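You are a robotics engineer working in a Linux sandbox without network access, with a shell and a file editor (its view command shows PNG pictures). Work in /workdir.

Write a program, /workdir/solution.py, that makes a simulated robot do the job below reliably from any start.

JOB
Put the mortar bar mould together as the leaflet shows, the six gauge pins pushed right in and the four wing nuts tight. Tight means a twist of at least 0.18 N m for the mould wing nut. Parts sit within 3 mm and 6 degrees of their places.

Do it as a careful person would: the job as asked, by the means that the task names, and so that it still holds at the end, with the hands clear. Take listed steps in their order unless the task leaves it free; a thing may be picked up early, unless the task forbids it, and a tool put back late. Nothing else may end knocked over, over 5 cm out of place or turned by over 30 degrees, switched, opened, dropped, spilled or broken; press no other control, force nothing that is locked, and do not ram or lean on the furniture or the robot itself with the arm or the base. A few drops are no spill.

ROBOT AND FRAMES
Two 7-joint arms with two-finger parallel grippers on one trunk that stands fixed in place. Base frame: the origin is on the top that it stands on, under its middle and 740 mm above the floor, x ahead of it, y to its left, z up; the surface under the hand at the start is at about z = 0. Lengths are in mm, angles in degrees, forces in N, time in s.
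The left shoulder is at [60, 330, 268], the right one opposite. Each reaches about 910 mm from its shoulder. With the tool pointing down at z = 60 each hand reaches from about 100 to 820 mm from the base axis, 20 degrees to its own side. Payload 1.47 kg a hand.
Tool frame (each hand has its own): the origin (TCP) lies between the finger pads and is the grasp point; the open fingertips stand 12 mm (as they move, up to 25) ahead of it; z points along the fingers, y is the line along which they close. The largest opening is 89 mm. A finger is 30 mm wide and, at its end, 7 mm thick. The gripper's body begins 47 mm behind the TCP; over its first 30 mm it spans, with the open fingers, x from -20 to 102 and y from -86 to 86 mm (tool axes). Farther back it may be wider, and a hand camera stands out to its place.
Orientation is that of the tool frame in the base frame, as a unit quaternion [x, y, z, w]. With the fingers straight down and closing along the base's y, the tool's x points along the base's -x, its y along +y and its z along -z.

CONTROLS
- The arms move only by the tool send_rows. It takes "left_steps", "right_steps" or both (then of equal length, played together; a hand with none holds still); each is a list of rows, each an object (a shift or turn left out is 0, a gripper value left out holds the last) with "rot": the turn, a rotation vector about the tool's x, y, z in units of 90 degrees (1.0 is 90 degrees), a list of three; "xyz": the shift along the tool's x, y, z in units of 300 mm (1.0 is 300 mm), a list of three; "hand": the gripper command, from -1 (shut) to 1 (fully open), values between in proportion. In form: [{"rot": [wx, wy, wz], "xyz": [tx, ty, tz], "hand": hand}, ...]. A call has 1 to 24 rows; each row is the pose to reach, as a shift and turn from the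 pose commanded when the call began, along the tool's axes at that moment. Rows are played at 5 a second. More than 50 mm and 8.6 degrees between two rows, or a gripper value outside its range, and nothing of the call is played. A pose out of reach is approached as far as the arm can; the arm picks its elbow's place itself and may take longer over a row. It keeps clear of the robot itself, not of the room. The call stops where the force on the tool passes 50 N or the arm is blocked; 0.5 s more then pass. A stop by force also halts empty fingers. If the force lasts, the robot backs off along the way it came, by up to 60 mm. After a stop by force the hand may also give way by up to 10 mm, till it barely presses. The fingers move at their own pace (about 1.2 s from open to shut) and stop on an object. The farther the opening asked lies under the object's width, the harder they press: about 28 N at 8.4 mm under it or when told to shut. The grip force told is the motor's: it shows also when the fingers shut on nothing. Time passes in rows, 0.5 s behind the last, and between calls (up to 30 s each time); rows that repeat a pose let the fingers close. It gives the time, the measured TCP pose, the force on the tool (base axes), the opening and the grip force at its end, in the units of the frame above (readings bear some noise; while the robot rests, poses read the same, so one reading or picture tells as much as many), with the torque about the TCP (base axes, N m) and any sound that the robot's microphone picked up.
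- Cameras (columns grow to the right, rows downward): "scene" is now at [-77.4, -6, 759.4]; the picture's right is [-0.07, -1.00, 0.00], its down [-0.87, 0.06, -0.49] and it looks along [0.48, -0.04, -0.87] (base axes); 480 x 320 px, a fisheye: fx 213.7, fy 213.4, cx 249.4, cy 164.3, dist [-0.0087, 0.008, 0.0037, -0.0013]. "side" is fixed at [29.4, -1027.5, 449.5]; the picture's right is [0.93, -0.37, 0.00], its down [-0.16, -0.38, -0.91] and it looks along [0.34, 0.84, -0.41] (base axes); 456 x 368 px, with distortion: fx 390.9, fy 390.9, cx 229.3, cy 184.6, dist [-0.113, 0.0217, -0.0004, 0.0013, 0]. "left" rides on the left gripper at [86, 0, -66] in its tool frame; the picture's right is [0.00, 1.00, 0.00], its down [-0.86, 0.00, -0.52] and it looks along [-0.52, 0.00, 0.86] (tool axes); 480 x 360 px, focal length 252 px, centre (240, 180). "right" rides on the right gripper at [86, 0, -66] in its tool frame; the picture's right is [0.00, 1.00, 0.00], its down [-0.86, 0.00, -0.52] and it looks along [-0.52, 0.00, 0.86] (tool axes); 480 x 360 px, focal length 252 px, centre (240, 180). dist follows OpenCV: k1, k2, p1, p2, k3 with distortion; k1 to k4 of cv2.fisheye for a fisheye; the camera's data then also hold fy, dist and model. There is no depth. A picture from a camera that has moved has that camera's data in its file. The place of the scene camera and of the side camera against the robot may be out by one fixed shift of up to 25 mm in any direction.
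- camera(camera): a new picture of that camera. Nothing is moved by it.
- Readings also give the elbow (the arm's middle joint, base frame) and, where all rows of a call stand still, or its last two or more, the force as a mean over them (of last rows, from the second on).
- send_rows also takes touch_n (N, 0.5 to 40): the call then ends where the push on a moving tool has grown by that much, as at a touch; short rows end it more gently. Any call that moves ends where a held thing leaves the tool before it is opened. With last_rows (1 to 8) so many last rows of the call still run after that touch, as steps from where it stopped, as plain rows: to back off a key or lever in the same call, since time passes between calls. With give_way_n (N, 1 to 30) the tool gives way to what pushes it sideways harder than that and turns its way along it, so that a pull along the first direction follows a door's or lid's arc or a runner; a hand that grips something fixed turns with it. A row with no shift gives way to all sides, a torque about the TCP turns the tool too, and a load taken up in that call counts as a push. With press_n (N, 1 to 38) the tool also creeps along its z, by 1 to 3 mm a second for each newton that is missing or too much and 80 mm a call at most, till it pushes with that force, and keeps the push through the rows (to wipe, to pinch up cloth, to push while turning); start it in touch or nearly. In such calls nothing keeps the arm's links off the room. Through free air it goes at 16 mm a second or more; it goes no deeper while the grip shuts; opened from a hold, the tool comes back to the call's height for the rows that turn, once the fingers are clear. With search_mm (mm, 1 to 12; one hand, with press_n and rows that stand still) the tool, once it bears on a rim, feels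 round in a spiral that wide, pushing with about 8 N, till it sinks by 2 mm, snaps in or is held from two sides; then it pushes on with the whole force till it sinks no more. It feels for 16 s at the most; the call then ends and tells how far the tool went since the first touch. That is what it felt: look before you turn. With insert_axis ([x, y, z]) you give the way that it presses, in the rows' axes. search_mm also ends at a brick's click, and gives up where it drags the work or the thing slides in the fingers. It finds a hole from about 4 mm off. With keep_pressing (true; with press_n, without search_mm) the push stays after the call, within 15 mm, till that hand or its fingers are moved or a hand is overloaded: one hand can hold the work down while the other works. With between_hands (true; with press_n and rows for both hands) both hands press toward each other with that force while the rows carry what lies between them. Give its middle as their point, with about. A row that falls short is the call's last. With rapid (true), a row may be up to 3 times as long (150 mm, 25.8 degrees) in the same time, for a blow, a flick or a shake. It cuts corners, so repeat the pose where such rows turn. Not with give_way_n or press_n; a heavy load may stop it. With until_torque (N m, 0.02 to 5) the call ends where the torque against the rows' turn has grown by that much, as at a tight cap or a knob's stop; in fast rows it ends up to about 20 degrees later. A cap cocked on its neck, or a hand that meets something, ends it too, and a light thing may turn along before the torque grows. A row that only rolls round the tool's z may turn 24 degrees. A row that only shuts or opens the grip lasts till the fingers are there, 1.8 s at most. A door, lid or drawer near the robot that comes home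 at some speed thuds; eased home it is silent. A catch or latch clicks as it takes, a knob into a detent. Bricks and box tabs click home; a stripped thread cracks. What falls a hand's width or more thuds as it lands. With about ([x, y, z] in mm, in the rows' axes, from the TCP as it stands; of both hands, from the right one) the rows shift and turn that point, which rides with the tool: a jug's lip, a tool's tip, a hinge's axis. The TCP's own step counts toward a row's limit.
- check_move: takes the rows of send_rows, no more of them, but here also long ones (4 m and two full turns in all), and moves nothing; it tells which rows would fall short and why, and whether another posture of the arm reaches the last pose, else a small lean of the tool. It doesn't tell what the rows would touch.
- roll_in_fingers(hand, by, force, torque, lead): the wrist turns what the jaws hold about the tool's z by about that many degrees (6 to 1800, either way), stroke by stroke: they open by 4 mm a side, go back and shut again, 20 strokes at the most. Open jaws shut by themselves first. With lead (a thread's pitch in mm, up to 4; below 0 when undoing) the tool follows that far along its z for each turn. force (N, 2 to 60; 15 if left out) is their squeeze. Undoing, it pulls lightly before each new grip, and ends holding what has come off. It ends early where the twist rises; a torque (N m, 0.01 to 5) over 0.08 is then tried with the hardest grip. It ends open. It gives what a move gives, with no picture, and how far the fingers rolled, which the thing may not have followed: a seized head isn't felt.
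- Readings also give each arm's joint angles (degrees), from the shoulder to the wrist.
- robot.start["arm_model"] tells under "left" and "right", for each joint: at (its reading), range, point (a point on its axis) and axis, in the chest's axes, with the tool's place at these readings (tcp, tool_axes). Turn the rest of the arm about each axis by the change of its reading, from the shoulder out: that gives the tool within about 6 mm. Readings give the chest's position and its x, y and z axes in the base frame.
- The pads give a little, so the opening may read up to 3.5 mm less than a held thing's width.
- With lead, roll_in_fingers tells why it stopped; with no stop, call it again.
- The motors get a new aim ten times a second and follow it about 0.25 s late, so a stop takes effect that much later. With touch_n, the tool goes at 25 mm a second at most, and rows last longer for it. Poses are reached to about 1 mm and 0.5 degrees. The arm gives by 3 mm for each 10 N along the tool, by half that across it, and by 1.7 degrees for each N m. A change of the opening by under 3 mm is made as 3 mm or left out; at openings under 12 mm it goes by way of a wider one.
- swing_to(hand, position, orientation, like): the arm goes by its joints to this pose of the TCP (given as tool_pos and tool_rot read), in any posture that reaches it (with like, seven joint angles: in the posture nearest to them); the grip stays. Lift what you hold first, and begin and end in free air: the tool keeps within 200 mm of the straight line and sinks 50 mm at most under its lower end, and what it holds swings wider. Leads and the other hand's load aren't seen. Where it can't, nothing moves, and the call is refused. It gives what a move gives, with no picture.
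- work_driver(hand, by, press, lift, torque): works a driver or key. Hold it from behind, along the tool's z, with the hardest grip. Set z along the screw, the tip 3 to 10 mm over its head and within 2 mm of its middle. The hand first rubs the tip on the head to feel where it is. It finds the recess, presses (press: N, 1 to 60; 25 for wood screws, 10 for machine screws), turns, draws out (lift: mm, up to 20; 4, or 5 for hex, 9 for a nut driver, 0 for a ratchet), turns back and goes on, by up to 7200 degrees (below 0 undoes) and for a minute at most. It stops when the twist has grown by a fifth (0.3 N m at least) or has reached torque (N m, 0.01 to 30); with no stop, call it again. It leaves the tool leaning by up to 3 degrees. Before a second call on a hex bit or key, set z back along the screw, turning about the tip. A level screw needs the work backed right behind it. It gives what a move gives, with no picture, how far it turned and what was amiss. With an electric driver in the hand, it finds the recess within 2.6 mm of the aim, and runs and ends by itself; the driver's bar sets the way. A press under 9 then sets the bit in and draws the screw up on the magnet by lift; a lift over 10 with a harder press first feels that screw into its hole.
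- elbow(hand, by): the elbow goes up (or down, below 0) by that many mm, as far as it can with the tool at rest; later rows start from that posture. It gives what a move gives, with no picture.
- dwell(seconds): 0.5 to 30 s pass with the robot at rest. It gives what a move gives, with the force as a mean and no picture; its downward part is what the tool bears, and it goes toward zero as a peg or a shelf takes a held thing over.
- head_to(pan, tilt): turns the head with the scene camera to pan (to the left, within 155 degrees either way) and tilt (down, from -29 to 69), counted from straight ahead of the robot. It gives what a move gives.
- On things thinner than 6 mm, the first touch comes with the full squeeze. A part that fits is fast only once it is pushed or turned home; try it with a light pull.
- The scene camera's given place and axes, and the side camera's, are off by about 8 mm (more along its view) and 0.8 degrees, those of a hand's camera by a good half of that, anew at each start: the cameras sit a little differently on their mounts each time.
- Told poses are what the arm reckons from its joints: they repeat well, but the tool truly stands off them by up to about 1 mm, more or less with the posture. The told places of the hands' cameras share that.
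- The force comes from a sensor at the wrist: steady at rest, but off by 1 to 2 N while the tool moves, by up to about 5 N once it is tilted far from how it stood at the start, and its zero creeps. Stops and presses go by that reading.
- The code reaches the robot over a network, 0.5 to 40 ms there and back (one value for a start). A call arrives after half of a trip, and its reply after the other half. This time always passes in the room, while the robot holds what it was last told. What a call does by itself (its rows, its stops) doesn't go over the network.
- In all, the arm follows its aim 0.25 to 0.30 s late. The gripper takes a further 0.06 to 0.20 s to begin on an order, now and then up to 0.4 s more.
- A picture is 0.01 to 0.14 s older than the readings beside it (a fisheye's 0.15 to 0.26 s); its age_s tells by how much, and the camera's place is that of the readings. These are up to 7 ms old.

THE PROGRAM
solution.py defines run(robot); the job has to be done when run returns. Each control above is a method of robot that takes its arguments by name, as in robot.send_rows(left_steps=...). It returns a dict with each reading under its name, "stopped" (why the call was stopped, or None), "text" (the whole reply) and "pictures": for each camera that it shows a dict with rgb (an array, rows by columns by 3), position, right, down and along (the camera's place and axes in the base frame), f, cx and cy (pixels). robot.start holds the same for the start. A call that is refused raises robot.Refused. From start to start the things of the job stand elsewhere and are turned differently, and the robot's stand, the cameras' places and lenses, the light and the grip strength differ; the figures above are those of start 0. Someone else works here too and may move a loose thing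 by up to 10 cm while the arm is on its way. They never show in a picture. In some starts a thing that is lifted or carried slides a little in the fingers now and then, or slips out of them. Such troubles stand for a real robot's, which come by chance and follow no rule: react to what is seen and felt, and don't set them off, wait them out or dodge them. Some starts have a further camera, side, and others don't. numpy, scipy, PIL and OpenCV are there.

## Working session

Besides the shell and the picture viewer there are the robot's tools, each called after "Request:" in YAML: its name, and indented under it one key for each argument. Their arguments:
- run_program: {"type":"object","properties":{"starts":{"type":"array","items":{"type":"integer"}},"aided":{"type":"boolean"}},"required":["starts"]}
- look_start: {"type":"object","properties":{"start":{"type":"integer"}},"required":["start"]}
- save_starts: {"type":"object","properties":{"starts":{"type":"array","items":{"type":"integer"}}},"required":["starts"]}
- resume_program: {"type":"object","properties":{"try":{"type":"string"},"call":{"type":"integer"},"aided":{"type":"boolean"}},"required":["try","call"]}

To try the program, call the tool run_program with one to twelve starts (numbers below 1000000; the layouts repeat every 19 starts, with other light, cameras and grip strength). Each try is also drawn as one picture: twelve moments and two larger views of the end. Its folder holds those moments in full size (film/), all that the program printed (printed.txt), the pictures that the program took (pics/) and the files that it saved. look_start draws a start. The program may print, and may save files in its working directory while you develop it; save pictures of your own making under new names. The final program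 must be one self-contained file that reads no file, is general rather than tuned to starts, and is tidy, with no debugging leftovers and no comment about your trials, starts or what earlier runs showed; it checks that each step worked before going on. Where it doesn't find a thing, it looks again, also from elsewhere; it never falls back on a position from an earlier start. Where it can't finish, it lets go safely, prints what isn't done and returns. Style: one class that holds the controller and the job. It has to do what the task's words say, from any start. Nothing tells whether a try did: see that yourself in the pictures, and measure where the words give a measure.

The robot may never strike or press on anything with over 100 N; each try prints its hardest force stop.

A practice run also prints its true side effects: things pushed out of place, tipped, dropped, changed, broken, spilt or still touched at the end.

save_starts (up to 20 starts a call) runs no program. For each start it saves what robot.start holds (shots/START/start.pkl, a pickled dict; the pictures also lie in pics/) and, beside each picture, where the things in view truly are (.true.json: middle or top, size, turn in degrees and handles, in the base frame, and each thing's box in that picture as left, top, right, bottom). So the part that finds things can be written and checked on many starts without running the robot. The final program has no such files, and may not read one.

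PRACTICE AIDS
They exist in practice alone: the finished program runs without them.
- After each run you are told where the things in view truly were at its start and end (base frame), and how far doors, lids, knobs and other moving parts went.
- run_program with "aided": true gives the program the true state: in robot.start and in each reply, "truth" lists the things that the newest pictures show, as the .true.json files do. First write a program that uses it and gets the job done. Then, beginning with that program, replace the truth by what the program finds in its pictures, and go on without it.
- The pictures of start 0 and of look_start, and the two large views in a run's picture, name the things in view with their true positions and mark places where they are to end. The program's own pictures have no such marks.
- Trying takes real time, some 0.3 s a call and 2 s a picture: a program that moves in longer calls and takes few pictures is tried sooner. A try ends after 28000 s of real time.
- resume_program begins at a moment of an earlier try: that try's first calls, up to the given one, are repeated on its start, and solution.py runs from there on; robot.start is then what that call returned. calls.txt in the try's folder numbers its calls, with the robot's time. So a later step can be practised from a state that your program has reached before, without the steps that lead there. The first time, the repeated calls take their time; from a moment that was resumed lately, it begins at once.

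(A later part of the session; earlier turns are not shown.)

```bash
cd /workdir/dev; cat i_plan.py i_work.py i_yjob.py
```

```text
    # ------------------------------------------------------------ choosing what to take, and how

    def seat(self, kind, i):
        """Where a part belongs, going by the base and the end plates as they were last seen."""
        if kind == 'wall':
            return self.base @ wall_place(self.plates, i)
        if kind == 'pin':
            return self.base @ self.plates[i // 3] @ inv(PLACES['plate'][i // 3]) @ PLACES[kind][i]
        return self.base @ PLACES[kind][i]

    def rate_holds(self, hand, holds, chains, solids):
        """stations() for a list of chains for each hold; both results are indexed by hold and chain."""
        chains = np.array(chains)
        costs, joints = np.zeros(chains.shape[:2]), np.zeros(chains.shape[:2] + (7,))
        for opening in {option.opening for option in holds}:
            same = np.array([option.opening == opening for option in holds])
            cost, start = self.stations(hand, np.concatenate(chains[same]), hand_spheres(opening), solids)
            costs[same], joints[same] = cost.reshape(same.sum(), -1), start.reshape(same.sum(), -1, 7)
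        return costs, joints

    def takes(self, hand, holds, poses, solids):
        """What it costs to pick up or set down a part at these poses."""
        chains = [[descent(pose @ inv(option.grip)) for pose in poses] for option in holds]
        return self.rate_holds(hand, holds, chains, solids)

    def vacant(self, kind):
        return sorted(set(range(COUNT[kind])) - self.fitted[kind])

    def puts(self, hand, kind, holds, places=None):
        """The free seats as (place, spin), and what it costs to bring a part to them."""
        seats, costs, joints = [], [], []
        for i in places or self.vacant(kind):
            chains = [[approach(kind, self.seat(kind, i) @ turn(z=spin), option.grip) for spin in SPINS[kind]]
                      for option in holds]
            solids = grown(self.mould((kind, i)), 2.5 * (kind == 'nut')) + self.clutter()
            cost, start = self.rate_holds(hand, holds, chains, solids)
            seats += [(i, spin) for spin in SPINS[kind]]
            costs.append(np.where([[option.final] for option in holds], cost, np.inf))
            joints.append(start)
        return seats, np.hstack(costs), np.hstack(joints)

    def plan(self, kind):
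        """The cheapest pick of a loose part; one that can go straight to a seat comes before any other."""
        picks, onward = [], {}
        for hand, part in itertools.product(HANDS, [part for part in self.loose if part.kind == kind]):
            if part.floor or stance(part) not in HOLDS or (part.misses > 3 and kind not in HALF):
                continue
            holds = HOLDS[stance(part)]
            costs, joints = self.takes(hand, holds, [part.pose], self.mould() + self.clutter(part))
            if np.isfinite(costs).any() and (hand, stance(part)) not in onward:
                onward[hand, stance(part)] = self.puts(hand, kind, holds)[1].min(axis=1)
            for k in np.flatnonzero(np.isfinite(costs[:, 0])):
                cost = costs[k, 0] + holds[k].cost + self.effort(hand, joints[k, 0]) + 2 * (1 - part.trust)
                cost += min(onward[hand, stance(part)][k], 20) + 3 * part.misses + self.dice.uniform(0, part.misses)
                tool = part.pose @ inv(holds[k].grip)
                cost += 3 * sum(gap(tool, tried) < 12 and swing_angle(tool, tried) < 8 for tried in self.vain)
                picks.append(Bag(hand=hand, part=part, hold=holds[k], joints=joints[k, 0], cost=cost, slide=None))
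        if not picks and kind in HALF:
            picks = [drag for drag in (self.plan_drag(part) for part in self.loose if part.kind == kind) if drag]
        return min(picks, key=lambda pick: pick.cost, default=None)

    def free_spots(self, radius):
        """Spots on the bench with that much room round them, the handiest first."""
        spots = plane_grid((120, 560), (-480, 481), 40.0).reshape(-1, 3)
        inside = carry(inv(self.leaflet), spots)[:, :2]
        spots = spots[np.all((inside > BENCH[0] + radius + 40) & (inside < BENCH[2] - radius - 40), axis=1)]
        solids = self.room() + self.mould() + self.clutter()
        space = clearance(spots[:, None] + 8 * UP, np.zeros(1), solids) - radius
        spots, space = spots[space > 5], space[space > 5]
        return spots[np.argsort(np.linalg.norm(spots - (300, 0, 0), axis=1) - 3 * np.minimum(space, 50))]

    def plan_relay(self):
        """A free spot to set the load down, from where one of the hands can take it to a seat."""
        load, solids = self.load, self.mould() + self.clutter()
        holds = HOLDS.get(load.stance, HOLDS[load.kind])
        onward = {hand: self.puts(hand, load.kind, holds)[1].min(axis=1) + [option.cost for option in holds]
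                  for hand in HANDS}
        leads = []
        for spot in self.free_spots(45)[:40]:
            poses = [flat(spot[0], spot[1], yaw) @ RESTS[load.stance] for yaw in range(0, 360, 20)]
            costs, joints = (a[0] for a in self.takes(self.hand, [load], poses, solids))
            body = load_spheres(load.kind, np.eye(4))
            costs[clearance(carry_all(np.array(poses), body[:, :3]), body[:, 3], solids + self.room()) < 20] = np.inf
            if np.isfinite(costs).any():
                costs += np.min([(self.takes(hand, holds, poses, solids)[0] + onward[hand][:, None]).min(axis=0)
                                 for hand in HANDS], axis=0).clip(max=20)
                best = costs.argmin()
                leads.append(Bag(pose=poses[best], joints=joints[best], cost=costs[best]))
            if sum(lead.cost < 20 for lead in leads) >= 4:
                break
        if not leads:
            raise RuntimeError(f'no free spot for the {load.kind}')
        return min(leads, key=lambda lead: lead.cost)

    def plan_drag(self, part):
        """A way to slide a bar from a spot where its middle can't be reached to one where it can."""
        solids, body = self.mould() + self.clutter(part), load_spheres(part.kind, np.eye(4))
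        holds = drag_holds(part.kind)
        grabs = [Bag(hand=hand, hold=option, cost=cost + option.cost) for hand in HANDS for option, cost
                 in zip(holds, self.takes(hand, holds, [part.pose], solids)[0][:, 0]) if np.isfinite(cost)]
        ends = []
        for x, y, yaw in self.dice.normal(size=(900 * bool(grabs), 3)) * (50, 50, 20):
            end = part.pose @ flat(x, y, yaw)
            swept = np.array([blend(part.pose, end, share) for share in np.linspace(0.1, 1, 10)])
            space = clearance(carry_all(swept, body[:, :3]), body[:, 3], solids + self.room())
            if space.min() > 4 and space[-1] > 12 and self.on_bench(Bag(kind=part.kind, pose=end), 110):
                ends.append(end)
            if len(ends) == 80:
                break
        if not ends:
            return None
        onward = np.min([self.takes(hand, HOLDS[part.kind], ends, solids)[0].min(axis=0) for hand in HANDS], axis=0)
        onward += [gap(end, part.pose) / 60 + swing_angle(end, part.pose) / 30 for end in ends]
        drags = []
        for grab in sorted(grabs, key=lambda grab: grab.cost)[:8]:
            tool = inv(grab.hold.grip)
            chains = [descent(part.pose @ tool) + [blend(part.pose, end, 0.5) @ tool] + descent(end @ tool)[::-1]
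                      for end in ends]
            costs, joints = self.stations(grab.hand, chains, hand_spheres(grab.hold.opening), solids)
            n = (costs + onward).argmin()
            drags.append(Bag(hand=grab.hand, part=part, hold=grab.hold, joints=joints[n],
                             slide=inv(part.pose) @ ends[n], cost=costs[n] + onward[n] + grab.hold.cost))
        return min((drag for drag in drags if np.isfinite(drag.cost)), key=lambda drag: drag.cost, default=None)

    def choose(self, holds, chains, solids):
        """The best of some holds, each with its chain of tool poses, if any is possible; a little left to chance."""
        picks = []
        for hand in HANDS:
            costs, joints = (a[:, 0] for a in self.rate_holds(hand, holds, np.array(chains)[:, None], solids))
            costs += self.effort(hand, joints) + [option.cost for option in holds] + self.dice.uniform(0, 1, len(holds))
            k = costs.argmin()
            picks.append(Bag(hand=hand, hold=holds[k], joints=joints[k], cost=costs[k], way=None))
        return min((pick for pick in picks if np.isfinite(pick.cost)), key=lambda pick: pick.cost, default=None)

    def plan_pinch(self, part, way=np.zeros(3)):
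        """A way to pinch a small part where it lies, or where it would lie after a shift."""
        pose = shift(*way) @ part.pose
        holds = pinches(Bag(kind=part.kind, pose=pose, floor=part.floor), heading(self.base))
        chains = [descent(pose @ inv(option.grip)) for option in holds]
        base, *others = self.mould() + self.clutter(part)
        return self.choose(holds, chains, [base] + grown(others, 1)) or self.choose(holds, chains, [base] + others)

    def plan_stroke(self, part, holds, way, **options):
        """A way to bring the shut fingers to one of some holds, and from there sideways."""
        tools = [part.pose @ inv(option.grip) for option in holds]
        chains = [descent(tool) + [shift(*way / 2) @ tool] + descent(shift(*way) @ tool)[::-1] for tool in tools]
        stroke = self.choose(holds, chains, self.mould() + self.clutter(part))
        return stroke and Bag(**{**vars(stroke), 'way': way}, options=options)

    def plan_topple(self, part):
        """A way to push over a nut that stands on its wings."""
        way = self.dice.choice((-32, 32)) * part.pose[:3, 1]
        holds = [hold(part.pose, part.spot + 3 * UP - 0.6 * way, heading(part.pose) + yaw, pitch,
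                      (0, fingertip(0)), None, 0, abs(pitch) / 20) for yaw in (0, 180) for pitch in (0, 20, -20)]
        return self.plan_stroke(part, holds, way, touch_n=6)

    def plan_rake(self, part):
        """A way to draw a small part under the fingertips from a corner to where there is room to pinch it."""
        solids = self.mould()[bool(part.floor):] + self.clutter(part) + self.room()
        ways = np.vstack([ngon(30, 8), ngon(55, 8)]) @ self.base[:3, :2].T
        space = clearance(part.spot + np.linspace(0, ways, 12)[:, :, None], np.zeros(1), solids)
        merit = np.minimum(space[-1], 60) - np.linalg.norm(ways, axis=1) / 5 + self.dice.uniform(0, 3, len(ways))
        for k in np.argsort(-merit):
            stays = self.on_bench(Bag(kind=part.kind, pose=shift(*ways[k]) @ part.pose), 20)
            if stays and space[:, k].min() > min(space[0, k], 16) - 1 and self.plan_pinch(part, ways[k]):
                stroke = self.plan_stroke(part, presses(part, heading(self.base)), ways[k], press_n=5)
                if stroke:
                    return stroke
        return None

    def plan_retrieval(self, part):
        plans = [self.plan_pinch, self.plan_rake]
        if self.dice.uniform() < (0.15 if part.floor else 0.75):
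            plans.reverse()
        for plan in [self.plan_topple] * (stance(part) == 'upturned nut' and not part.floor) + plans:
            pick = plan(part)
            if pick:
                return pick
        raise RuntimeError(f'the {part.kind} cannot be got at')

    def plan_turning(self, i):
        """The hand, and the stretch of its wrist's turn over a stud, that are the least awkward."""
        plans, solids = [], self.mould(('nut', i)) + self.clutter()
        tools = [self.seat('nut', i) @ turn(z=yaw) @ TURNING for yaw in range(0, 360, 15)]
        chains = [[HOVER @ tool] + [tool @ turn(z=roll) for roll in np.linspace(-20, 205, 10)] for tool in tools]
        for hand in HANDS:
            costs, joints = self.stations(hand, chains, hand_spheres(NUT_CLEAR), solids)
            costs += self.effort(hand, joints)
            k = costs.argmin()
            plans.append(Bag(hand=hand, yaw=15 * k, joints=joints[k], cost=costs[k]))
        return min(plans, key=lambda plan: plan.cost)

    def foresee(self, base, chore, i):
        """What it will cost to fill a seat, or to turn the nut there, with the base at a pose; 20 if it is cramped."""
        later, kinds = copy.copy(self), list(COUNT)
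        later.base, later.loose, later.margin = base, [], 6.0
        ready = kinds if chore == 'turn' else kinds[:kinds.index(chore) + 1]
        later.fitted = {kind: set(range(COUNT[kind] * (kind in ready))) for kind in kinds}
        if chore == 'turn':
            return min(later.plan_turning(i).cost, 20)
        holds = [option for option in HOLDS['lying nut' if chore == 'nut' else chore] if option.final]
        return min([later.puts(hand, chore, holds, [i])[1].min() for hand in HANDS] + [20])

    def free_pulls(self):
        """Pulls on a stud that leave the base close to where it stood at first, and that push nothing."""
        rim = np.vstack([np.linspace(a, b, 20) for a, b in loop(lift(rect(-104, 104, -108, 108), 8))])
        pulls = []
        for i, way in itertools.product(self.vacant('nut'), np.vstack([ngon(20, 6), ngon(39, 12), ngon(58, 12, 15)])):
            end = self.base @ trailing(STUDS[i], way)
            swept = carry_all(np.array([blend(self.base, end, share) for share in np.linspace(0, 1, 6)]), rim)
            if gap(end, self.home) > 40 or swing_angle(end, self.home) > 20:
                continue
            spaces = [clearance(swept, np.zeros(len(rim)), [solid]) for solid in self.room() + self.clutter()]
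            if all(space.min() > min(space[0], 6) - 0.5 for space in spaces):
                crowding = sum(max(min(space[0], 35) - space[-1], 0) for space in spaces)
                pulls.append(Bag(stud=i, way=self.base[:3, :2] @ way, end=end, crowding=crowding))
        return pulls

    def plan_pull(self):
        """A pull that gets the base away from what would keep the hands from one of its seats, if one is needed."""
        chores = [(kind, i) for kind in COUNT for i in self.vacant(kind)] + [('turn', i) for i in range(len(STUDS))]
        cramped = [chore for chore in chores if self.foresee(self.base, *chore) == 20]

        def best(pulls, among):
            for pull in pulls:
                costs = np.array([self.foresee(pull.end, *chore) for chore in among])
                pull.cramped = np.sum(costs == 20)
                pull.cost = costs.sum() + gap(self.base, pull.end) / 40 + pull.crowding / 12
            return sorted((pull for pull in pulls if pull.cramped < len(cramped)), key=lambda pull: pull.cost)

        for pull in best(best(self.free_pulls(), cramped)[:8], chores) if cramped else []:
            # The stud would slide along the pads, so they have to face the way that the base goes.
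            across = np.degrees(np.arctan2(*(inv(self.base) @ pull.end)[1::-1, 3])) + 90
            stud = shift(z=0 if self.fitted['plate'] else -10) @ PLACES['nut'][pull.stud]
            tools = [stud @ turn(z=across + yaw) @ PULLING for yaw in (0, 180, -15, 15, 165, 195)]
< truncated lines 237-256 >
...iew)
        part.misses += 1
        seen = fit_flat(view, part.kind, part.pose, solids, (4, 4, 4, 0.3), (7, 5, 3, 2, 1.5))
        if part.kind in HALF and bar_merit(view, part.kind, seen.pose, solids, 0) > 0.45:
            part.pose = seen.pose
            return part
        self.loose = [other for other in self.loose if other is not part]
        self.take_stock(view, part.spot)
        other = next((other for other in self.loose if np.linalg.norm(other.spot - part.spot) < 12), None)
        if part.kind not in HALF and seen.score > max(0.65, other.score + 0.1 if other else 0):
            part.pose = seen.pose
            self.loose = [rest for rest in self.loose if rest is not other] + [part]
            return part
        if other is not None and stance(other) == stance(part):
            twins = [other.pose] + [other.pose @ turn(z=180)] * (part.kind in ('wall', 'nut'))
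            other.pose, other.misses = min(twins, key=lambda pose: swing_angle(pose, part.pose)), part.misses
            if swing_angle(other.pose, part.pose) < 20:
                return other
        self.leads.append(part.spot)
        raise RuntimeError(f'the {part.kind} is not where it was')

    def level_wings(self, pose, option):
        """Press a lying nut level by the roots of its wings, since slanted ones twist out from between the pads."""
        goal = pose @ inv(option.grip)
        edge = carry(goal, (-15 * np.sign(option.pitch), 0, fingertip(17)))
        press = shift(*(carry(pose, (0, 0, 6.5)) - edge)) @ goal
        self.jaws(17)
        self.move(shift(z=14) @ press, step=8)
        self.glide(press, step=2, touch_n=6)
        self.move(shift(z=10) @ press, step=2)
        self.jaws(option.opening)
        self.move(shift(z=15) @ goal, step=8)

    def grasp(self, pick):
        """Go to a part, look closely and shut the fingers on it."""
        option = pick.hold
        self.vain.append(pick.part.pose @ inv(option.grip))
        self.use(pick.hand)
        self.jaws(option.opening + 20)
        self.travel(pick.joints, HOVER @ pick.part.pose @ inv(option.grip))
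        part = self.locate(pick.part)
        solids = self.mould() + self.clutter(part)
        if not np.isfinite(self.takes(self.hand, [option], [part.pose], grown(solids, -2))[0][0, 0]):
            raise RuntimeError(f'something is in the way of the {part.kind}')
        self.jaws(option.opening)
        self.move(shift(z=40) @ part.pose @ inv(option.grip), step=20, rest=1)
        view = self.look()
        self.mask_bench(view)
        guesses = [] if part.kind in HALF else find_brass(view, self.base, solids, part.spot)
        guesses = [guess.pose for guess in guesses + [part] if guess.kind == part.kind
                   and gap(guess.pose, part.pose) < 8 and swing_angle(guess.pose, part.pose) < 20]
        seen = max((fit_flat(view, part.kind, pose, solids, (3, 3, 4, 0.3), (6, 4, 3, 2, 1.5)) for pose in guesses),
                   key=lambda found: found.score)
        if part.kind == 'plate' and groove_side(view, seen.pose) < 0:
            part.pose = seen.pose @ turn(z=180)
            raise RuntimeError('the plate stands the other way round')
        if seen.score < 0.4:
            raise RuntimeError(f'the {part.kind} is not clear to see')
        part.pose = seen.pose
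        goal = part.pose @ inv(option.grip)
        self.move(shift(z=32) @ goal, step=10)
        if stance(part) == 'lying nut' and option.final:
            self.level_wings(part.pose, option)
        self.move(goal, step=5, touch_n=6)
        # Fingers that have little way left to go can't flick a small part off if it slips.
        width = self.jaws(0 if part.kind in HALF else option.width - 3.2)
        if abs(width - option.width) > 2.5 or not self.is_holding():
            self.jaws(option.opening)
            raise RuntimeError(f'the {part.kind} was not caught')
        self.vain.pop()
        return part

    def take_up(self, part, option):
        self.loose = [other for other in self.loose if other is not part]
        self.loads[self.hand] = Bag(**vars(option), meant=option, kind=part.kind, stance=stance(part),
                                    misses=part.misses, tries=0, astray=False)
        self.load.grip = self.load.taken = inv(self.tool()) @ part.pose
        self.move(HOVER @ self.aim, step=15)

    def pick_up(self, pick):
        self.take_up(self.grasp(pick), pick.hold)
        self.sight_load(self.look(), fresh=True)

    def drag(self, pick):
        part = self.grasp(pick)
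        part.pose = part.pose @ pick.slide
        part.spot = middle(part.kind, part.pose)
        self.glide(part.pose @ inv(pick.hold.grip), step=5, touch_n=15)
        self.jaws(pick.hold.opening)
        self.move(HOVER @ self.aim)

    def retrieve(self, part):
        """Get a small part that can't be taken in the usual ways out into the open."""
        self.loose = [other for other in self.loose if other is not part]
        self.leads.append(part.spot)
        self.look_down(part.spot)
        near = [other for other in self.loose if other.kind not in HALF and np.linalg.norm(other.spot - part.spot) < 25]
        if not near:
            raise RuntimeError(f'the {part.kind} is not where it was')
        part = near[0]
        pick = self.plan_retrieval(part)
        goal = part.pose @ inv(pick.hold.grip)
        self.use(pick.hand)
        self.jaws(pick.hold.opening)
        self.travel(pick.joints, HOVER @ goal)
        self.move(shift(z=45) @ goal, step=15)
        if pick.way is None:
            self.move(goal, step=4, touch_n=6)
            if self.jaws(0) < 4:
                raise RuntimeError(f'the {part.kind} was not caught')
            outward = (part.spot - self.base[:3, 3])[:2]
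            if not part.floor and np.linalg.norm(outward) < 150:
                step = shift(*10 * unit(outward), 2)
                self.move(step @ goal, step=2, touch_n=12)
                part.pose = step @ part.pose
            self.take_up(part, pick.hold)
            self.load.astray = True
        else:
            self.move(shift(z=4) @ goal, step=5, touch_n=6)
            self.glide(shift(*pick.way) @ goal, step=3, **pick.options)
            self.loose = [other for other in self.loose if other is not part]
            self.leads.append(part.spot + pick.way)
            self.move(HOVER @ self.aim, step=15)

    def haul(self, way):
        """Draw what the fingers hold along the bench, without bearing down on it."""
        goal, free = self.tool()[:3, 3] + way, self.reading('ft_force')
        for _ in range(45):
            left, force = (goal - self.tool()[:3, 3]) * (1, 1, 0), self.reading('ft_force') - free
            if np.linalg.norm(left) < 2 or np.linalg.norm(force) > 40:
                break
            self.move(shift(*2.5 * unit(left) + np.clip(0.2 * (force[2] + 3), -2, 2) * UP) @ self.aim, rest=1)
        self.move(self.tool(), step=3)

    def make_room(self, kind):
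        """Before the parts of a kind go on, pull the base a little aside if it stands too cramped."""
        pull = self.plan_pull() if self.pulls < 6 else None
        if pull is None:
            self.roomy.add(kind)
            return
        self.pulls += 1
        self.use(pull.hand)
        self.jaws(30)
        self.travel(pull.joints, HOVER @ self.base @ pull.tool)
        self.sight_mould(self.look())
        self.move(shift(z=30) @ self.base @ pull.tool, step=15)
        self.move(self.base @ pull.tool, step=5, touch_n=6)
        self.jaws(0)
        self.base, self.base_lost = pull.end, True
        self.haul(pull.way)
        self.jaws(30)
        self.move(HOVER @ self.aim, step=15)

    def let_go(self):
        load, self.loads[self.hand] = self.load, None
        self.jaws(load.opening)

    def set_aside(self):
        """Set the load down on a free spot, to take it anew."""
        load, spot = self.load, self.plan_relay()
        if spot.cost >= 20:
            self.roomy.discard(load.kind)
        self.travel(spot.joints, HOVER @ spot.pose @ inv(load.grip))
        self.sight_load(self.look())
        self.move(shift(z=12) @ spot.pose @ inv(load.grip), step=15)
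        self.glide(shift(z=-0.3) @ spot.pose @ inv(load.grip), step=1, touch_n=4)
        self.let_go()
        self.loose.append(Bag(kind=load.kind, pose=spot.pose, spot=middle(load.kind, spot.pose), trust=0.8,
                              score=0.0, floor=0.0, misses=max(load.misses - 1, 0)))
        self.move(HOVER @ self.aim)

    # ------------------------------------------------------------ the job

    def recover(self):
        """After a mishap, get the hand straight up into free air."""
        for _ in range(3):
            spheres = self.bulk(self.reading('width'), self.load)
            rise = TRAVEL_FLOOR + 15 - (carry(self.tool(), spheres[:, :3])[:, 2] - spheres[:, 3]).min()
            if self.load is None and rise > 0:
                self.jaws(min(self.reading('width') + 12, WIDE))
            if rise <= 0 or not self.glide(shift(z=rise + 1) @ self.aim, step=5, touch_n=20):
                return
            if self.load:
                self.lose(self.tool())
                self.let_go()

    def persist(self, step, *arguments, tries=16):
        """Repeat a step till it tells that it is done, getting clear and looking again after each mishap."""
        upset = False
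        for _ in range(tries):
            try:
                if upset:
                    self.recover()
                if self.base_lost:
                    self.find_mould()
                upset = False
                if step(*arguments) is not False:
                    return
            except (RuntimeError, ValueError, LookupError, cv2.error, self.robot.Refused) as mishap:
                self.note(mishap)
                upset = True
        raise RuntimeError(f'{step.__name__} did not succeed')

    @staticmethod
    def note(mishap):
        print('Trying again:', mishap)

    def ready_hand(self, hand):
        self.use(hand)
        self.calibrate()

    def fit_next(self, kind):
        """One go at bringing another part of a kind to its seat."""
        if self.load is None:
            if self.leads:
                self.search(lambda: all(self.missing(other) <= 0 for other in COUNT), limit=4)
            pick = self.plan(kind)
            awkward = [part for part in self.loose if part.kind == kind and kind not in HALF]
            if pick is None and awkward:
                self.retrieve(awkward[self.dice.integers(len(awkward))])
                return False
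            if pick is None:
                self.loose = [part for part in self.loose if part.kind != kind]
                self.search(lambda: self.missing(kind) <= 0)
                return False
            if pick.slide is not None:
                self.drag(pick)
                return False
            self.pick_up(pick)
        return self.deliver()

    def press_home(self, i):
        holds = [option for option in HOLDS['pin'] if option.final]
        chains = [[approach('pin', self.seat('pin', i), option.grip)] for option in holds]
        rated = {hand: self.rate_holds(hand, holds, chains, self.mould(('pin', i)) + self.clutter()) for hand in HANDS}
        hand = min(HANDS, key=lambda hand: rated[hand][0].min())
        k = rated[hand][0].argmin()
        if not np.isfinite(rated[hand][0][k, 0]):
            raise RuntimeError('no room to push the pin')
        self.use(hand)
        self.jaws(0)
        self.travel(rated[hand][1][k, 0], chains[k][0][0])
        self.sight_mould(self.look())
        for pose in approach('pin', self.seat('pin', i), holds[k].grip)[1:3]:
            self.move(pose, step=10, touch_n=8)
        self.push_pin(self.seat('pin', i), holds[k].grip)

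    def inspect_pins(self, side):
        """Look at the pins of one end plate, from more places if one seems amiss, and push in one that stands out."""
        plate, outs = self.base @ PLACES['plate'][side], {i: [] for i in range(3 * side, 3 * side + 3)}
        for aside in (0, -55, 55):
            view = self.look_at(carry(plate, (aside, -6, 20)), (200, 250), (12, 28), lambda pose: abs(
                carry(inv(plate), (pose @ CAMERA_MOUNT)[:3, 3])[1] + 30) / 20 + 2 * abs(pose[:3, 0] @ plate[:3, 0]))
            self.sight_mould(view)
            outs = {i: seen + [self.sight_pin(view, i)] for i, seen in outs.items()}
            outs = {i: seen for i, seen in outs.items() if sum(out < 1.5 for out in seen) <= sum(np.isfinite(seen)) / 2}
            if not outs:
                self.inspected.add(side)
                return True
        i = min(outs)
        if not np.isfinite(outs[i]).any():
            self.strike_off('pin', i)
        self.press_home(i)
        return False

    def next_step(self):
        """The first thing on the leaflet that is still to do."""
        for kind in COUNT:
            if self.load and self.load.kind != kind and len(self.fitted[kind]) < COUNT[kind]:
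                return self.set_aside,
            if kind not in self.roomy:
                return self.make_room, kind
            if len(self.fitted[kind]) < COUNT[kind]:
                return self.fit_next, kind
            if kind == 'pin' and len(self.inspected) < 2:
                return self.inspect_pins, min({0, 1} - self.inspected)
        slack = [i for i in (0, 3, 1, 2) if i not in self.tight]
        return (self.tighten, slack[0]) if slack else None

    def advance(self):
        step, *arguments = self.next_step()
        return step(*arguments)

    def withdraw(self):
        """Set down what is still held, and raise the hand."""
        for step in (self.recover, self.set_aside, self.park):
            try:
                if self.load or step != self.set_aside:
                    self.persist(step, tries=3)
            except RuntimeError as mishap:
                print(mishap)

    def survey(self):
        self.persist(self.get_bearings, tries=4)
        for hand in HANDS[::-1]:
            self.persist(self.ready_hand, hand, tries=4)
        self.persist(self.read_leaflet, tries=4)
        self.persist(self.search, lambda: all(self.missing(kind) <= 0 for kind in COUNT), tries=4)

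    def work(self):
        try:
            self.survey()
            for _ in range(60):
                if self.next_step() is None:
                    break
                self.persist(self.advance)
        except RuntimeError as mishap:
            print('Giving up:', mishap)
        self.withdraw()
        undone = [f'{COUNT[kind] - len(places)} x {kind} not fitted' for kind, places in self.fitted.items()
                  if len(places) < COUNT[kind]]
        undone += ['pins not checked'] * (len(self.inspected) < 2)
        undone += [f'{4 - len(self.tight)} x nut not tight'] * (len(self.tight) < 4)
        print('Not done: ' + ', '.join(undone) if undone else 'The mould is assembled and its nuts are tight.')
```

```bash
cd /workdir/dev; tail -12 i_plan.py; head -16 i_work.py; cat i_see.py i_xfit.py
```

```text
            # The stud would slide along the pads, so they have to face the way that the base goes.
            across = np.degrees(np.arctan2(*(inv(self.base) @ pull.end)[1::-1, 3])) + 90
            stud = shift(z=0 if self.fitted['plate'] else -10) @ PLACES['nut'][pull.stud]
            tools = [stud @ turn(z=across + yaw) @ PULLING for yaw in (0, 180, -15, 15, 165, 195)]
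            chains = [descent(self.base @ tool) + descent(shift(*pull.way) @ self.base @ tool)[::-1] for tool in tools]
            for pull.hand in (self.hand, HANDS[self.hand == 'left']):
                solids = self.mould(('nut', pull.stud)) + self.clutter()
                costs, joints = self.stations(pull.hand, chains, hand_spheres(30), solids)
                if costs.min() < 3:
                    pull.tool, pull.joints = tools[costs.argmin()], joints[costs.argmin()]
                    return pull
        return None

    # ------------------------------------------------------------ picking up and setting down

    def move(self, goal, **options):
        stopped = self.glide(goal, **options)
        if stopped:
            raise RuntimeError(f'a move was cut short: {stopped}')

    def locate(self, part):
        """Look for a part where it was seen last; forget it if it is no longer there."""
        view, solids = self.look(), self.mould() + self.clutter(part)
        self.mask_bench(view)
        part.misses += 1
        seen = fit_flat(view, part.kind, part.pose, solids, (4, 4, 4, 0.3), (7, 5, 3, 2, 1.5))
        if part.kind in HALF and bar_merit(view, part.kind, seen.pose, solids, 0) > 0.45:
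            part.pose = seen.pose

    # ------------------------------------------------------------ seeing the mould and the load

    def fit_mould(self, view, pose, reaches=(6, 4, 3, 2, 1.5)):
        """Fit the base near a pose, with its walls, and its end plates with their play on the studs."""
        level = shift(z=-pose[2, 3]) @ pose
        start = inv(view.camera) @ level
        things = [(SHAPES[part.kind], inv(view.camera) @ part.pose) for part in self.loose]
        things += [(SHAPES['pin'], start @ PLACES['pin'][i]) for i in self.fitted['pin']]
        others = [planes for thing in things for planes in placed_solids(*thing)]
        others += [prism_solid(ngon(19, 8), 0, 28, start @ PLACES['nut'][i]) for i in self.fitted['nut']]

        def plates(x):
            return [place @ flat(*x[4 + 3 * i:7 + 3 * i]) for i, place in enumerate(PLACES['plate'])]

        def layout(x):
            base = start @ flat(*x[:4])
            bodies = [(SHAPES['base'], base)] + [(SHAPES['plate'], base @ plates(x)[i]) for i in self.fitted['plate']]
            bodies += [(WALL_TOP, base @ wall_place(plates(x), i)) for i in self.fitted['wall']]
            solids = [placed_solids(*body) for body in bodies]
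            return [(view, *body, others + sum(solids[1:k] + solids[k + 1:], []), False)
                    for k, body in enumerate(bodies)]

        result = fit(layout, (4, 4, 2, 0.4) + (0.3, 0.3, 0.15) * 2, reaches)
        result.base, result.plates = level @ flat(*result.x[:4]), plates(result.x)
        return result

    def sight_mould(self, view, needed=True):
        """Bring the mould's place up to date; the job goes back to planning if it has been moved."""
        result = self.fit_mould(view, self.base)
        if result.score > 0.56:
            self.base, self.plates = result.base, result.plates
        elif needed:
            self.base_lost = True
            raise RuntimeError('the base is not where it was')

    def guess_mould(self, view):
        """The likeliest places of the mould within a hand's width or so of where it was."""
        bodies = [(SHAPES['base'], np.eye(4))] + [(SHAPES['plate'], PLACES['plate'][i]) for i in self.fitted['plate']]
        body = joined(bodies + [(WALL_TOP, PLACES['wall'][i]) for i in self.fitted['wall']])
        slides, leads = plane_grid((-120, 121), (-120, 121), 5.0).reshape(-1, 3), []
        for yaw in range(-30, 31, 3):
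            pose = self.base @ turn(z=yaw)
            edges = seen_edges(view, body, inv(view.camera) @ pose, own=True)
            poses = np.repeat(pose[None], len(slides), axis=0)
            poses[:, :3, 3] += slides
            merit = edge_scores(view, edges.points[::3], edges.tangents[::3], inv(view.camera) @ poses, 2.5)[0].mean(1)
            leads.append((merit.max(), poses[merit.argmax()]))
        return [pose for _, pose in sorted(leads, key=lambda lead: -lead[0])[:4]]

    def find_mould(self):
        """Look for the base all round the place where it was."""
        view = self.look_at(self.base[:3, 3], (340, 400), (12, 28), lambda pose: self.dice.uniform(0, 2))
        found = max((self.fit_mould(view, pose) for pose in [self.base] + self.guess_mould(view)),
                    key=lambda result: result.evidence)
        # An edge is easily taken for the next one beside it.
        slips = [(0, 0), (12, 0), (-12, 0), (0, 10), (0, -10), (0, 50), (0, -50)]
        found = max((self.fit_mould(view, found.base @ shift(*slip)) for slip in slips),
                    key=lambda result: result.evidence)
        if found.score < 0.6:
            raise RuntimeError('the base is not to be seen')
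        self.base, self.plates, self.base_lost = found.base, found.plates, False
        self.take_stock(view)

    def sight_nut(self, view, i):
        """The pose of the nut on a stud, if it shows there."""
        fits = [fit_flat(view, 'nut', self.seat('nut', i) @ flat(0, 0, yaw, height), (), (0.6, 0.6, 8, 2), (3, 2, 1.5))
                for yaw in range(0, 180, 15) for height in (0.5, THREAD_START - 0.5)]
        best = max(fits, key=lambda found: found.score)
        return best.pose if best.score > 0.45 and shows_brass(view, 'nut', best.pose) else None

    def sight_pin(self, view, i):
        """How far a pin stands out from its seat; endlessly far if it doesn't show there."""
        seat, plate = self.seat('pin', i), self.base @ self.plates[i // 3]
        blockers = placed_solids(SHAPES['plate'], inv(view.camera) @ plate)
        fits = []
        for out, roll in itertools.product((0, 4, 8, 12), (0, 30)):
            pose = seat @ shift(x=-out) @ turn(x=roll)
            found = fit(lambda x: [(view, SHAPES['pin'], inv(view.camera) @ pose @ nudge(x), blockers, False)],
                        (3, 0.5, 0.3, 10, 2, 2), (3, 2, 1.5))
            fits.append(Bag(score=found.score - 0.004 * out, out=out - found.x[0], pose=pose @ nudge(found.x)))
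        best = max(fits, key=lambda found: found.score)
        return best.out if best.score > 0.4 and shows_brass(view, 'pin', best.pose) else np.inf

    def strike_off(self, kind, i):
        self.fitted[kind].discard(i)
        if kind == 'nut':
            self.tight.discard(i)
        self.lose(self.seat(kind, i))
        raise RuntimeError(f'a {kind} is missing from the mould')

    def screens(self, view):
        """What may hide parts of the load from the camera: the fingers and the end plates."""
        solids = [box_solid(box, view.tool) for box in finger_boxes(view.width)]
        solids += [box_solid((-100, 100, -6, 2, 0, 38), self.base @ self.plates[i]) for i in self.fitted['plate']]
        return [planes @ view.camera for planes in solids]

    def fit_load(self, view, grip, spread, lean=np.eye(4)):
        """Fit the load between the fingers; it can slide on the pads and swivel about them."""
        mount, body = inv(view.camera) @ view.tool, CLOSE_SHAPES[self.load.kind]
        screens, pivot = self.screens(view), shift(self.load.pad[0], 0, self.load.pad[1])

        def moved(x):
            return pivot @ nudge(x[:6]) @ inv(pivot) @ grip

        result = fit(lambda x: [(view, body, mount @ moved(x) @ lean @ turn(z=sum(x[6:])), screens, True)],
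                     spread, (7, 5, 3, 2, 1.5))
        result.grip = moved(result.x)
        return result

    def guess_load(self, view):
        """The likeliest grips among many that have slid and swivelled."""
        load, mount = self.load, inv(view.camera) @ view.tool
        body, pivot = CLOSE_SHAPES[load.kind], shift(load.pad[0], 0, load.pad[1])
        screens = self.screens(view)
        slides = plane_grid((-14, 14.1), (-10, 14.1), 1.0).reshape(-1, 3)[:, [0, 2, 1]]
        leads = []
        for pitch in np.arange(-15, 15.1, 1.0):
            grip = pivot @ turn(y=pitch) @ inv(pivot) @ load.grip
            edges = seen_edges(view, body, mount @ grip, screens, True)
            grips = np.repeat(grip[None], len(slides), axis=0)
            grips[:, :3, 3] += slides
            evidence, _ = edge_scores(view, edges.points[::2], edges.tangents[::2], mount @ grips, 1.5)
            merit = evidence.sum(axis=1) / np.sqrt(evidence.shape[1] + 10)
            leads.append((merit.max(), grips[merit.argmax()]))
        return [grip for _, grip in sorted(leads, key=lambda lead: -lead[0])[:5]]

    def sight_load(self, view, fresh=False):
        """Find how the load sits between the fingers, and note if it had better be taken anew."""
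        load, play = self.load, np.array(PLAY[self.load.kind])
        leans, spread = (NUT_ROLLS, np.append(play, 3)) if load.stance == 'lying nut' else ([np.eye(4)], play)
        seen = max((self.fit_load(view, load.grip, spread, lean) for lean in leans), key=lambda result: result.score)
        if load.kind not in HALF:
            # One camera can't tell which way a small part has slid, only that it has.
            load.astray |= bool(seen.score < 0.45 or abs(seen.x[0]) > 1.3 or abs(seen.x[4]) > 4)
            load.grip = load.grip if load.astray else seen.grip
            return seen
        kept = self.fit_load(view, load.grip, play * ((1, 1, 1, 1, 0.2, 1) if fresh else (0.02, 1, 0.02, 1, 0.02, 1)))
        if max(kept.score, seen.score) < 0.7:
            others = [self.fit_load(view, grip, play) for grip in self.guess_load(view)]
            seen = max(others + [seen], key=lambda result: result.evidence)
        best = seen if seen.evidence > kept.evidence + 0.06 * kept.count else kept
        if best.score > 0.45 and (fresh or best is seen):
            load.grip = best.grip
        load.astray |= bool(best.score < 0.45 or swing_angle(load.grip, load.taken) > 9)
        return best

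    # ------------------------------------------------------------ fitting the parts

    def place_of_load(self, seat):
        return inv(seat) @ self.tool() @ self.load.grip

    def line_up(self, pose, back):
        """Bring the load to a pose by way of a point just before it, where the arm's sag is taken out."""
        goal = pose @ inv(self.load.grip)
        self.move(shift(*back) @ goal, step=12)
        self.aims[self.hand] = self.tool()
        self.move(goal, step=5, rest=2)

    def wiggle(self, way, depth, radius, **options):
        """Go depth along the z of a frame while weaving across it, so that a part slips off any rim."""
        rows = np.arange(1, 25)
        weave = radius * np.sin(2 * np.pi * rows[:, None] / (8, 6, 12)) * (1, 1, 0.35)
        return self.play([way @ flat(*sway, depth * row / 24) @ inv(way) @ self.aim
                          for row, sway in zip(rows, weave)], **options)

    def wrench(self):
        return np.concatenate([self.reading('ft_force'), self.reading('wrist_torque')])

    def ease(self, free):
        """Shift and turn away from what pushes the load sideways; free is the wrench with nothing touched."""
        x, y, _, _, _, twist = self.wrench() - free
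        spot = self.aim[:3, 3]
        step = np.clip((0.25 * x, 0.25 * y, 3 * twist), (-1, -1, -0.5), (1, 1, 0.5))
        self.move(shift(*spot) @ flat(*step) @ shift(*-spot) @ self.aim)

    def deliver(self):
        """Bring the load to the handiest free seat, or else to a spot from where it can go there."""
        load = self.load
        seats, costs, joints = self.puts(self.hand, load.kind, [load])
        if not np.isfinite(costs.min()) and gap(load.grip, load.meant.grip) < 4:
            seats, costs, joints = self.puts(self.hand, load.kind, [load.meant])
        costs = costs[0] + self.effort(self.hand, joints[0])
        load.tries += 1
        if load.astray or load.tries > 3 or not np.isfinite(costs.min()):
            self.set_aside()
            return False
        i, spin = seats[costs.argmin()]
        above = approach(load.kind, self.seat(load.kind, i) @ turn(z=spin), load.grip)[0]
        self.travel(joints[0, costs.argmin()], above)
        view = self.look()
        self.sight_load(view)
        self.sight_mould(view)
        if load.astray:
            raise RuntimeError(f'the {load.kind} has slid in the fingers')
        put_in = {'pin': self.insert_pin, 'nut': self.start_nut}.get(load.kind, self.lower_bar)
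        try:
            put_in(self.seat(load.kind, i) @ turn(z=spin))
        finally:
            # Even a part that slips on its way in mostly lands in its seat; the next look there tells.
            if self.load is None:
                self.fitted[load.kind].add(i)
        return True

    def level_bar(self, seat):
        """If the bar has swivelled in the fingers, raise its low end; tells the height of the other above the seat."""
        aim, load, grip = self.aim, self.load, self.load.grip
        self.sight_load(self.look())
        self.aims[self.hand] = aim
        if abs(self.place_of_load(seat)[0, 3]) > 4.5:
            load.grip = grip
        place = self.place_of_load(seat)
        tilt = rotvec(place)[1]
        end = carry(place, (-np.sign(tilt) * HALF[load.kind][0] * 0.92, 0, 0))
        if abs(tilt) > 1:
            self.move(seat @ shift(*end) @ turn(y=-tilt) @ shift(*-end) @ inv(seat) @ self.aim, step=1.2)
        return end[2]

    def sink_bar(self, seat, free, entry):
        """Work a bar down stage by stage; tells whether it came to rest on the base."""
        low_stops = 0
        for _ in range(14):
            height = self.place_of_load(seat)[2, 3]
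            stopped = self.wiggle(seat @ DOWN, min(height + 4, 4 if height > entry - 6 else 11), 1.1, touch_n=9)
            height = self.level_bar(seat)
            low_stops += bool(stopped and height < 5)
            if stopped and height < 2 or low_stops == 2:
                return True
            if height > entry - 2.5:
                return False
            if stopped:
                self.move(shift(z=2.5) @ self.aim, step=1, rest=2)
            self.ease(free)
        return False

    def lower_bar(self, seat):
        load = self.load
        entry = STUD_TOP - BASE_TOP if load.kind == 'plate' else BAR_HEIGHT
        self.line_up(shift(z=entry + 1.5) @ seat, 5 * UP)
        free = self.wrench()
        self.wiggle(seat @ DOWN, 4.5, 1.3 + 0.3 * load.tries)
        if not self.sink_bar(seat, free, entry):
            for _ in range(int((entry + 14 - self.place_of_load(seat)[2, 3]) / 11)):
                self.wiggle(seat @ DOWN, -11, 0.8)
            raise RuntimeError(f'the {load.kind} did not go in')
        if load.kind == 'plate':
            self.move(shift(*-seat[:3, 1] * (1.8 + self.place_of_load(seat)[1, 3])) @ self.aim, step=1, rest=1)
        self.let_go()
        self.move(HOVER @ self.aim, step=20)

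    def feel_in(self, way, start, depth):
        """From start, work a small load by depth along the z of way into its seat; tells whether it went in."""
        for x, y in ((0, 0), (1.2, 0), (-1.2, 0), (0, 1.2), (0, -1.2)):
            self.line_up(way @ shift(x, y) @ inv(way) @ start, -4 * way[:3, 2])
            self.wiggle(way, 4.5, 1.5, touch_n=8)
            for attempt in range(5):
                gone = (self.tool() @ self.load.grip - start)[:3, 3] @ way[:3, 2]
                if gone > depth - (1.5 if attempt < 2 else 3.5):
                    return True
                if attempt == 4 or (attempt and gone < 4.5):
                    break
                self.wiggle(way, depth + 1 - gone, 0.8, touch_n=6)
            self.wiggle(way, -gone - 2, 0.5)
        return False

    def insert_pin(self, seat):
        self.move(approach('pin', seat, self.load.grip)[1], step=15)
        if not self.feel_in(seat @ turn(y=90), seat @ shift(x=-25.5), 24.5):
            self.load.astray = True
            raise RuntimeError('the pin did not go in')
        grip = self.load.grip
        self.let_go()
        self.push_pin(seat, grip)

    def push_pin(self, seat, grip):
        """Push a pin home with the edge of the shut fingers, turned as they would be to hold it at grip."""
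        edge = carry(inv(grip), [(x, 0, fingertip(0) - z) for x in (-15.1, 15.1) for z in range(25)])
        home = seat @ shift(x=-16 - edge[np.abs(edge[:, 2]) < 6.5, 0].max()) @ inv(grip)
        self.move(shift(*-10 * seat[:3, 0]) @ home, step=10)
        self.jaws(0)
        self.glide(shift(*4 * seat[:3, 0]) @ home, step=1, touch_n=7)
        if (home - self.tool())[:3, 3] @ seat[:3, 0] > 2:
            self.wiggle(seat @ turn(y=90), 12, 0.8, touch_n=10)
        self.move(shift(*-10 * seat[:3, 0]) @ home, step=10)
        self.move(shift(z=80) @ self.aim)

    def start_nut(self, seat):
        place = inv(self.base) @ seat
        self.move(shift(z=36) @ seat @ inv(self.load.grip), step=15, rest=1)
        self.sight_mould(self.look(), needed=False)
        seat = self.base @ place
        self.jaws(0)
        if not self.feel_in(seat @ DOWN, shift(z=STUD_TOP - MOULD_TOP + 1.5) @ seat, 8.5):
            self.load.astray = True
            raise RuntimeError('the nut did not go onto its stud')
        self.let_go()
        self.move(HOVER @ self.aim, step=20)

    # ------------------------------------------------------------ tightening

    def roll(self, start, was, to, step=22.0, **options):
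        """Turn the tool about its axis, between angles counted from start; tells the angle that it got to."""
        count = int(abs(to - was) / step) + 1
        sink = np.linspace(0, max(to - was, 0) / 150, count + 1)
        stopped = self.play([start @ turn(z=angle) @ shift(z=depth)
                             for angle, depth in zip(np.linspace(was, to, count + 1), sink)][step < 8:], **options)
        if stopped and 'torque' not in stopped:
            raise RuntimeError(f'the turn was cut short: {stopped}')
        return (heading(inv(start) @ self.tool()) + 60) % 360 - 60 if stopped else to

    def twist(self):
        return self.reading('wrist_torque')[2]

    def screw_down(self, start, angle):
        """Half turns with the hub between the pads till the nut bears, then small steps till it is tight."""
        bearing, unloaded = False, []
        for _ in range(22):
            unloaded.append(self.twist())
            if abs(self.jaws(0) - 12) > 2.5:
                raise RuntimeError('the nut was not caught')
            if not bearing and angle < 180:
                angle = self.roll(start, angle, 180, until_torque=0.15)
                bearing = angle != 180
            for _ in range(int(min(205 - angle, 70) / 5) if bearing else 0):
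                angle = self.roll(start, angle, angle + 5, step=1.3)
                if self.twist() - np.mean(unloaded) > TIGHT:
                    self.jaws(NUT_CLEAR)
                    return
            bearing = self.twist() - np.mean(unloaded) > 0.12
            self.jaws(NUT_CLEAR)
            if angle > 160:
                angle = self.roll(start, angle, angle - 180)
        raise RuntimeError('the nut does not get tight')

    def feel_wings(self):
        """How high the nut that was just turned stands, by a touch on its wings."""
        above = shift(z=30) @ self.aim
        self.move(above, step=10)
        self.jaws(0)
        self.glide(shift(z=-19) @ above, step=1.5, touch_n=3)
        height = self.tool()[2, 3] - fingertip(0)
        self.move(shift(z=50) @ above)
        return height

    def tighten(self, i):
        plan = self.plan_turning(i)
        if not np.isfinite(plan.cost):
            raise RuntimeError('no room to turn the nut')
        self.use(plan.hand)
        self.jaws(NUT_CLEAR)
        self.travel(plan.joints, HOVER @ self.seat('nut', i) @ turn(z=plan.yaw) @ TURNING)
        for angle in (0, 90, 180):
            if angle:
                self.roll(self.aim, 0, 90)
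            view = self.look()
            self.sight_mould(view)
            nut = self.sight_nut(view, i)
            if nut is not None:
                break
        else:
            self.strike_off('nut', i)
        start = self.seat('nut', i) @ turn(z=plan.yaw) @ TURNING
        angle = self.roll(HOVER @ start, angle, (heading(start) - heading(nut) + 15) % 180 - 15)
        self.move(shift(z=25) @ start @ turn(z=angle), step=25)
        self.move(start @ turn(z=angle), step=5, touch_n=6)
        self.screw_down(start, angle)
        if abs(self.feel_wings() - MOULD_TOP - BOXES['nut'][5]) > 3:
            raise RuntimeError('the nut is not down on the plate')
        self.tight.add(i)
        if len(self.tight) == COUNT['nut']:
            self.inspected.clear()
        return True
```

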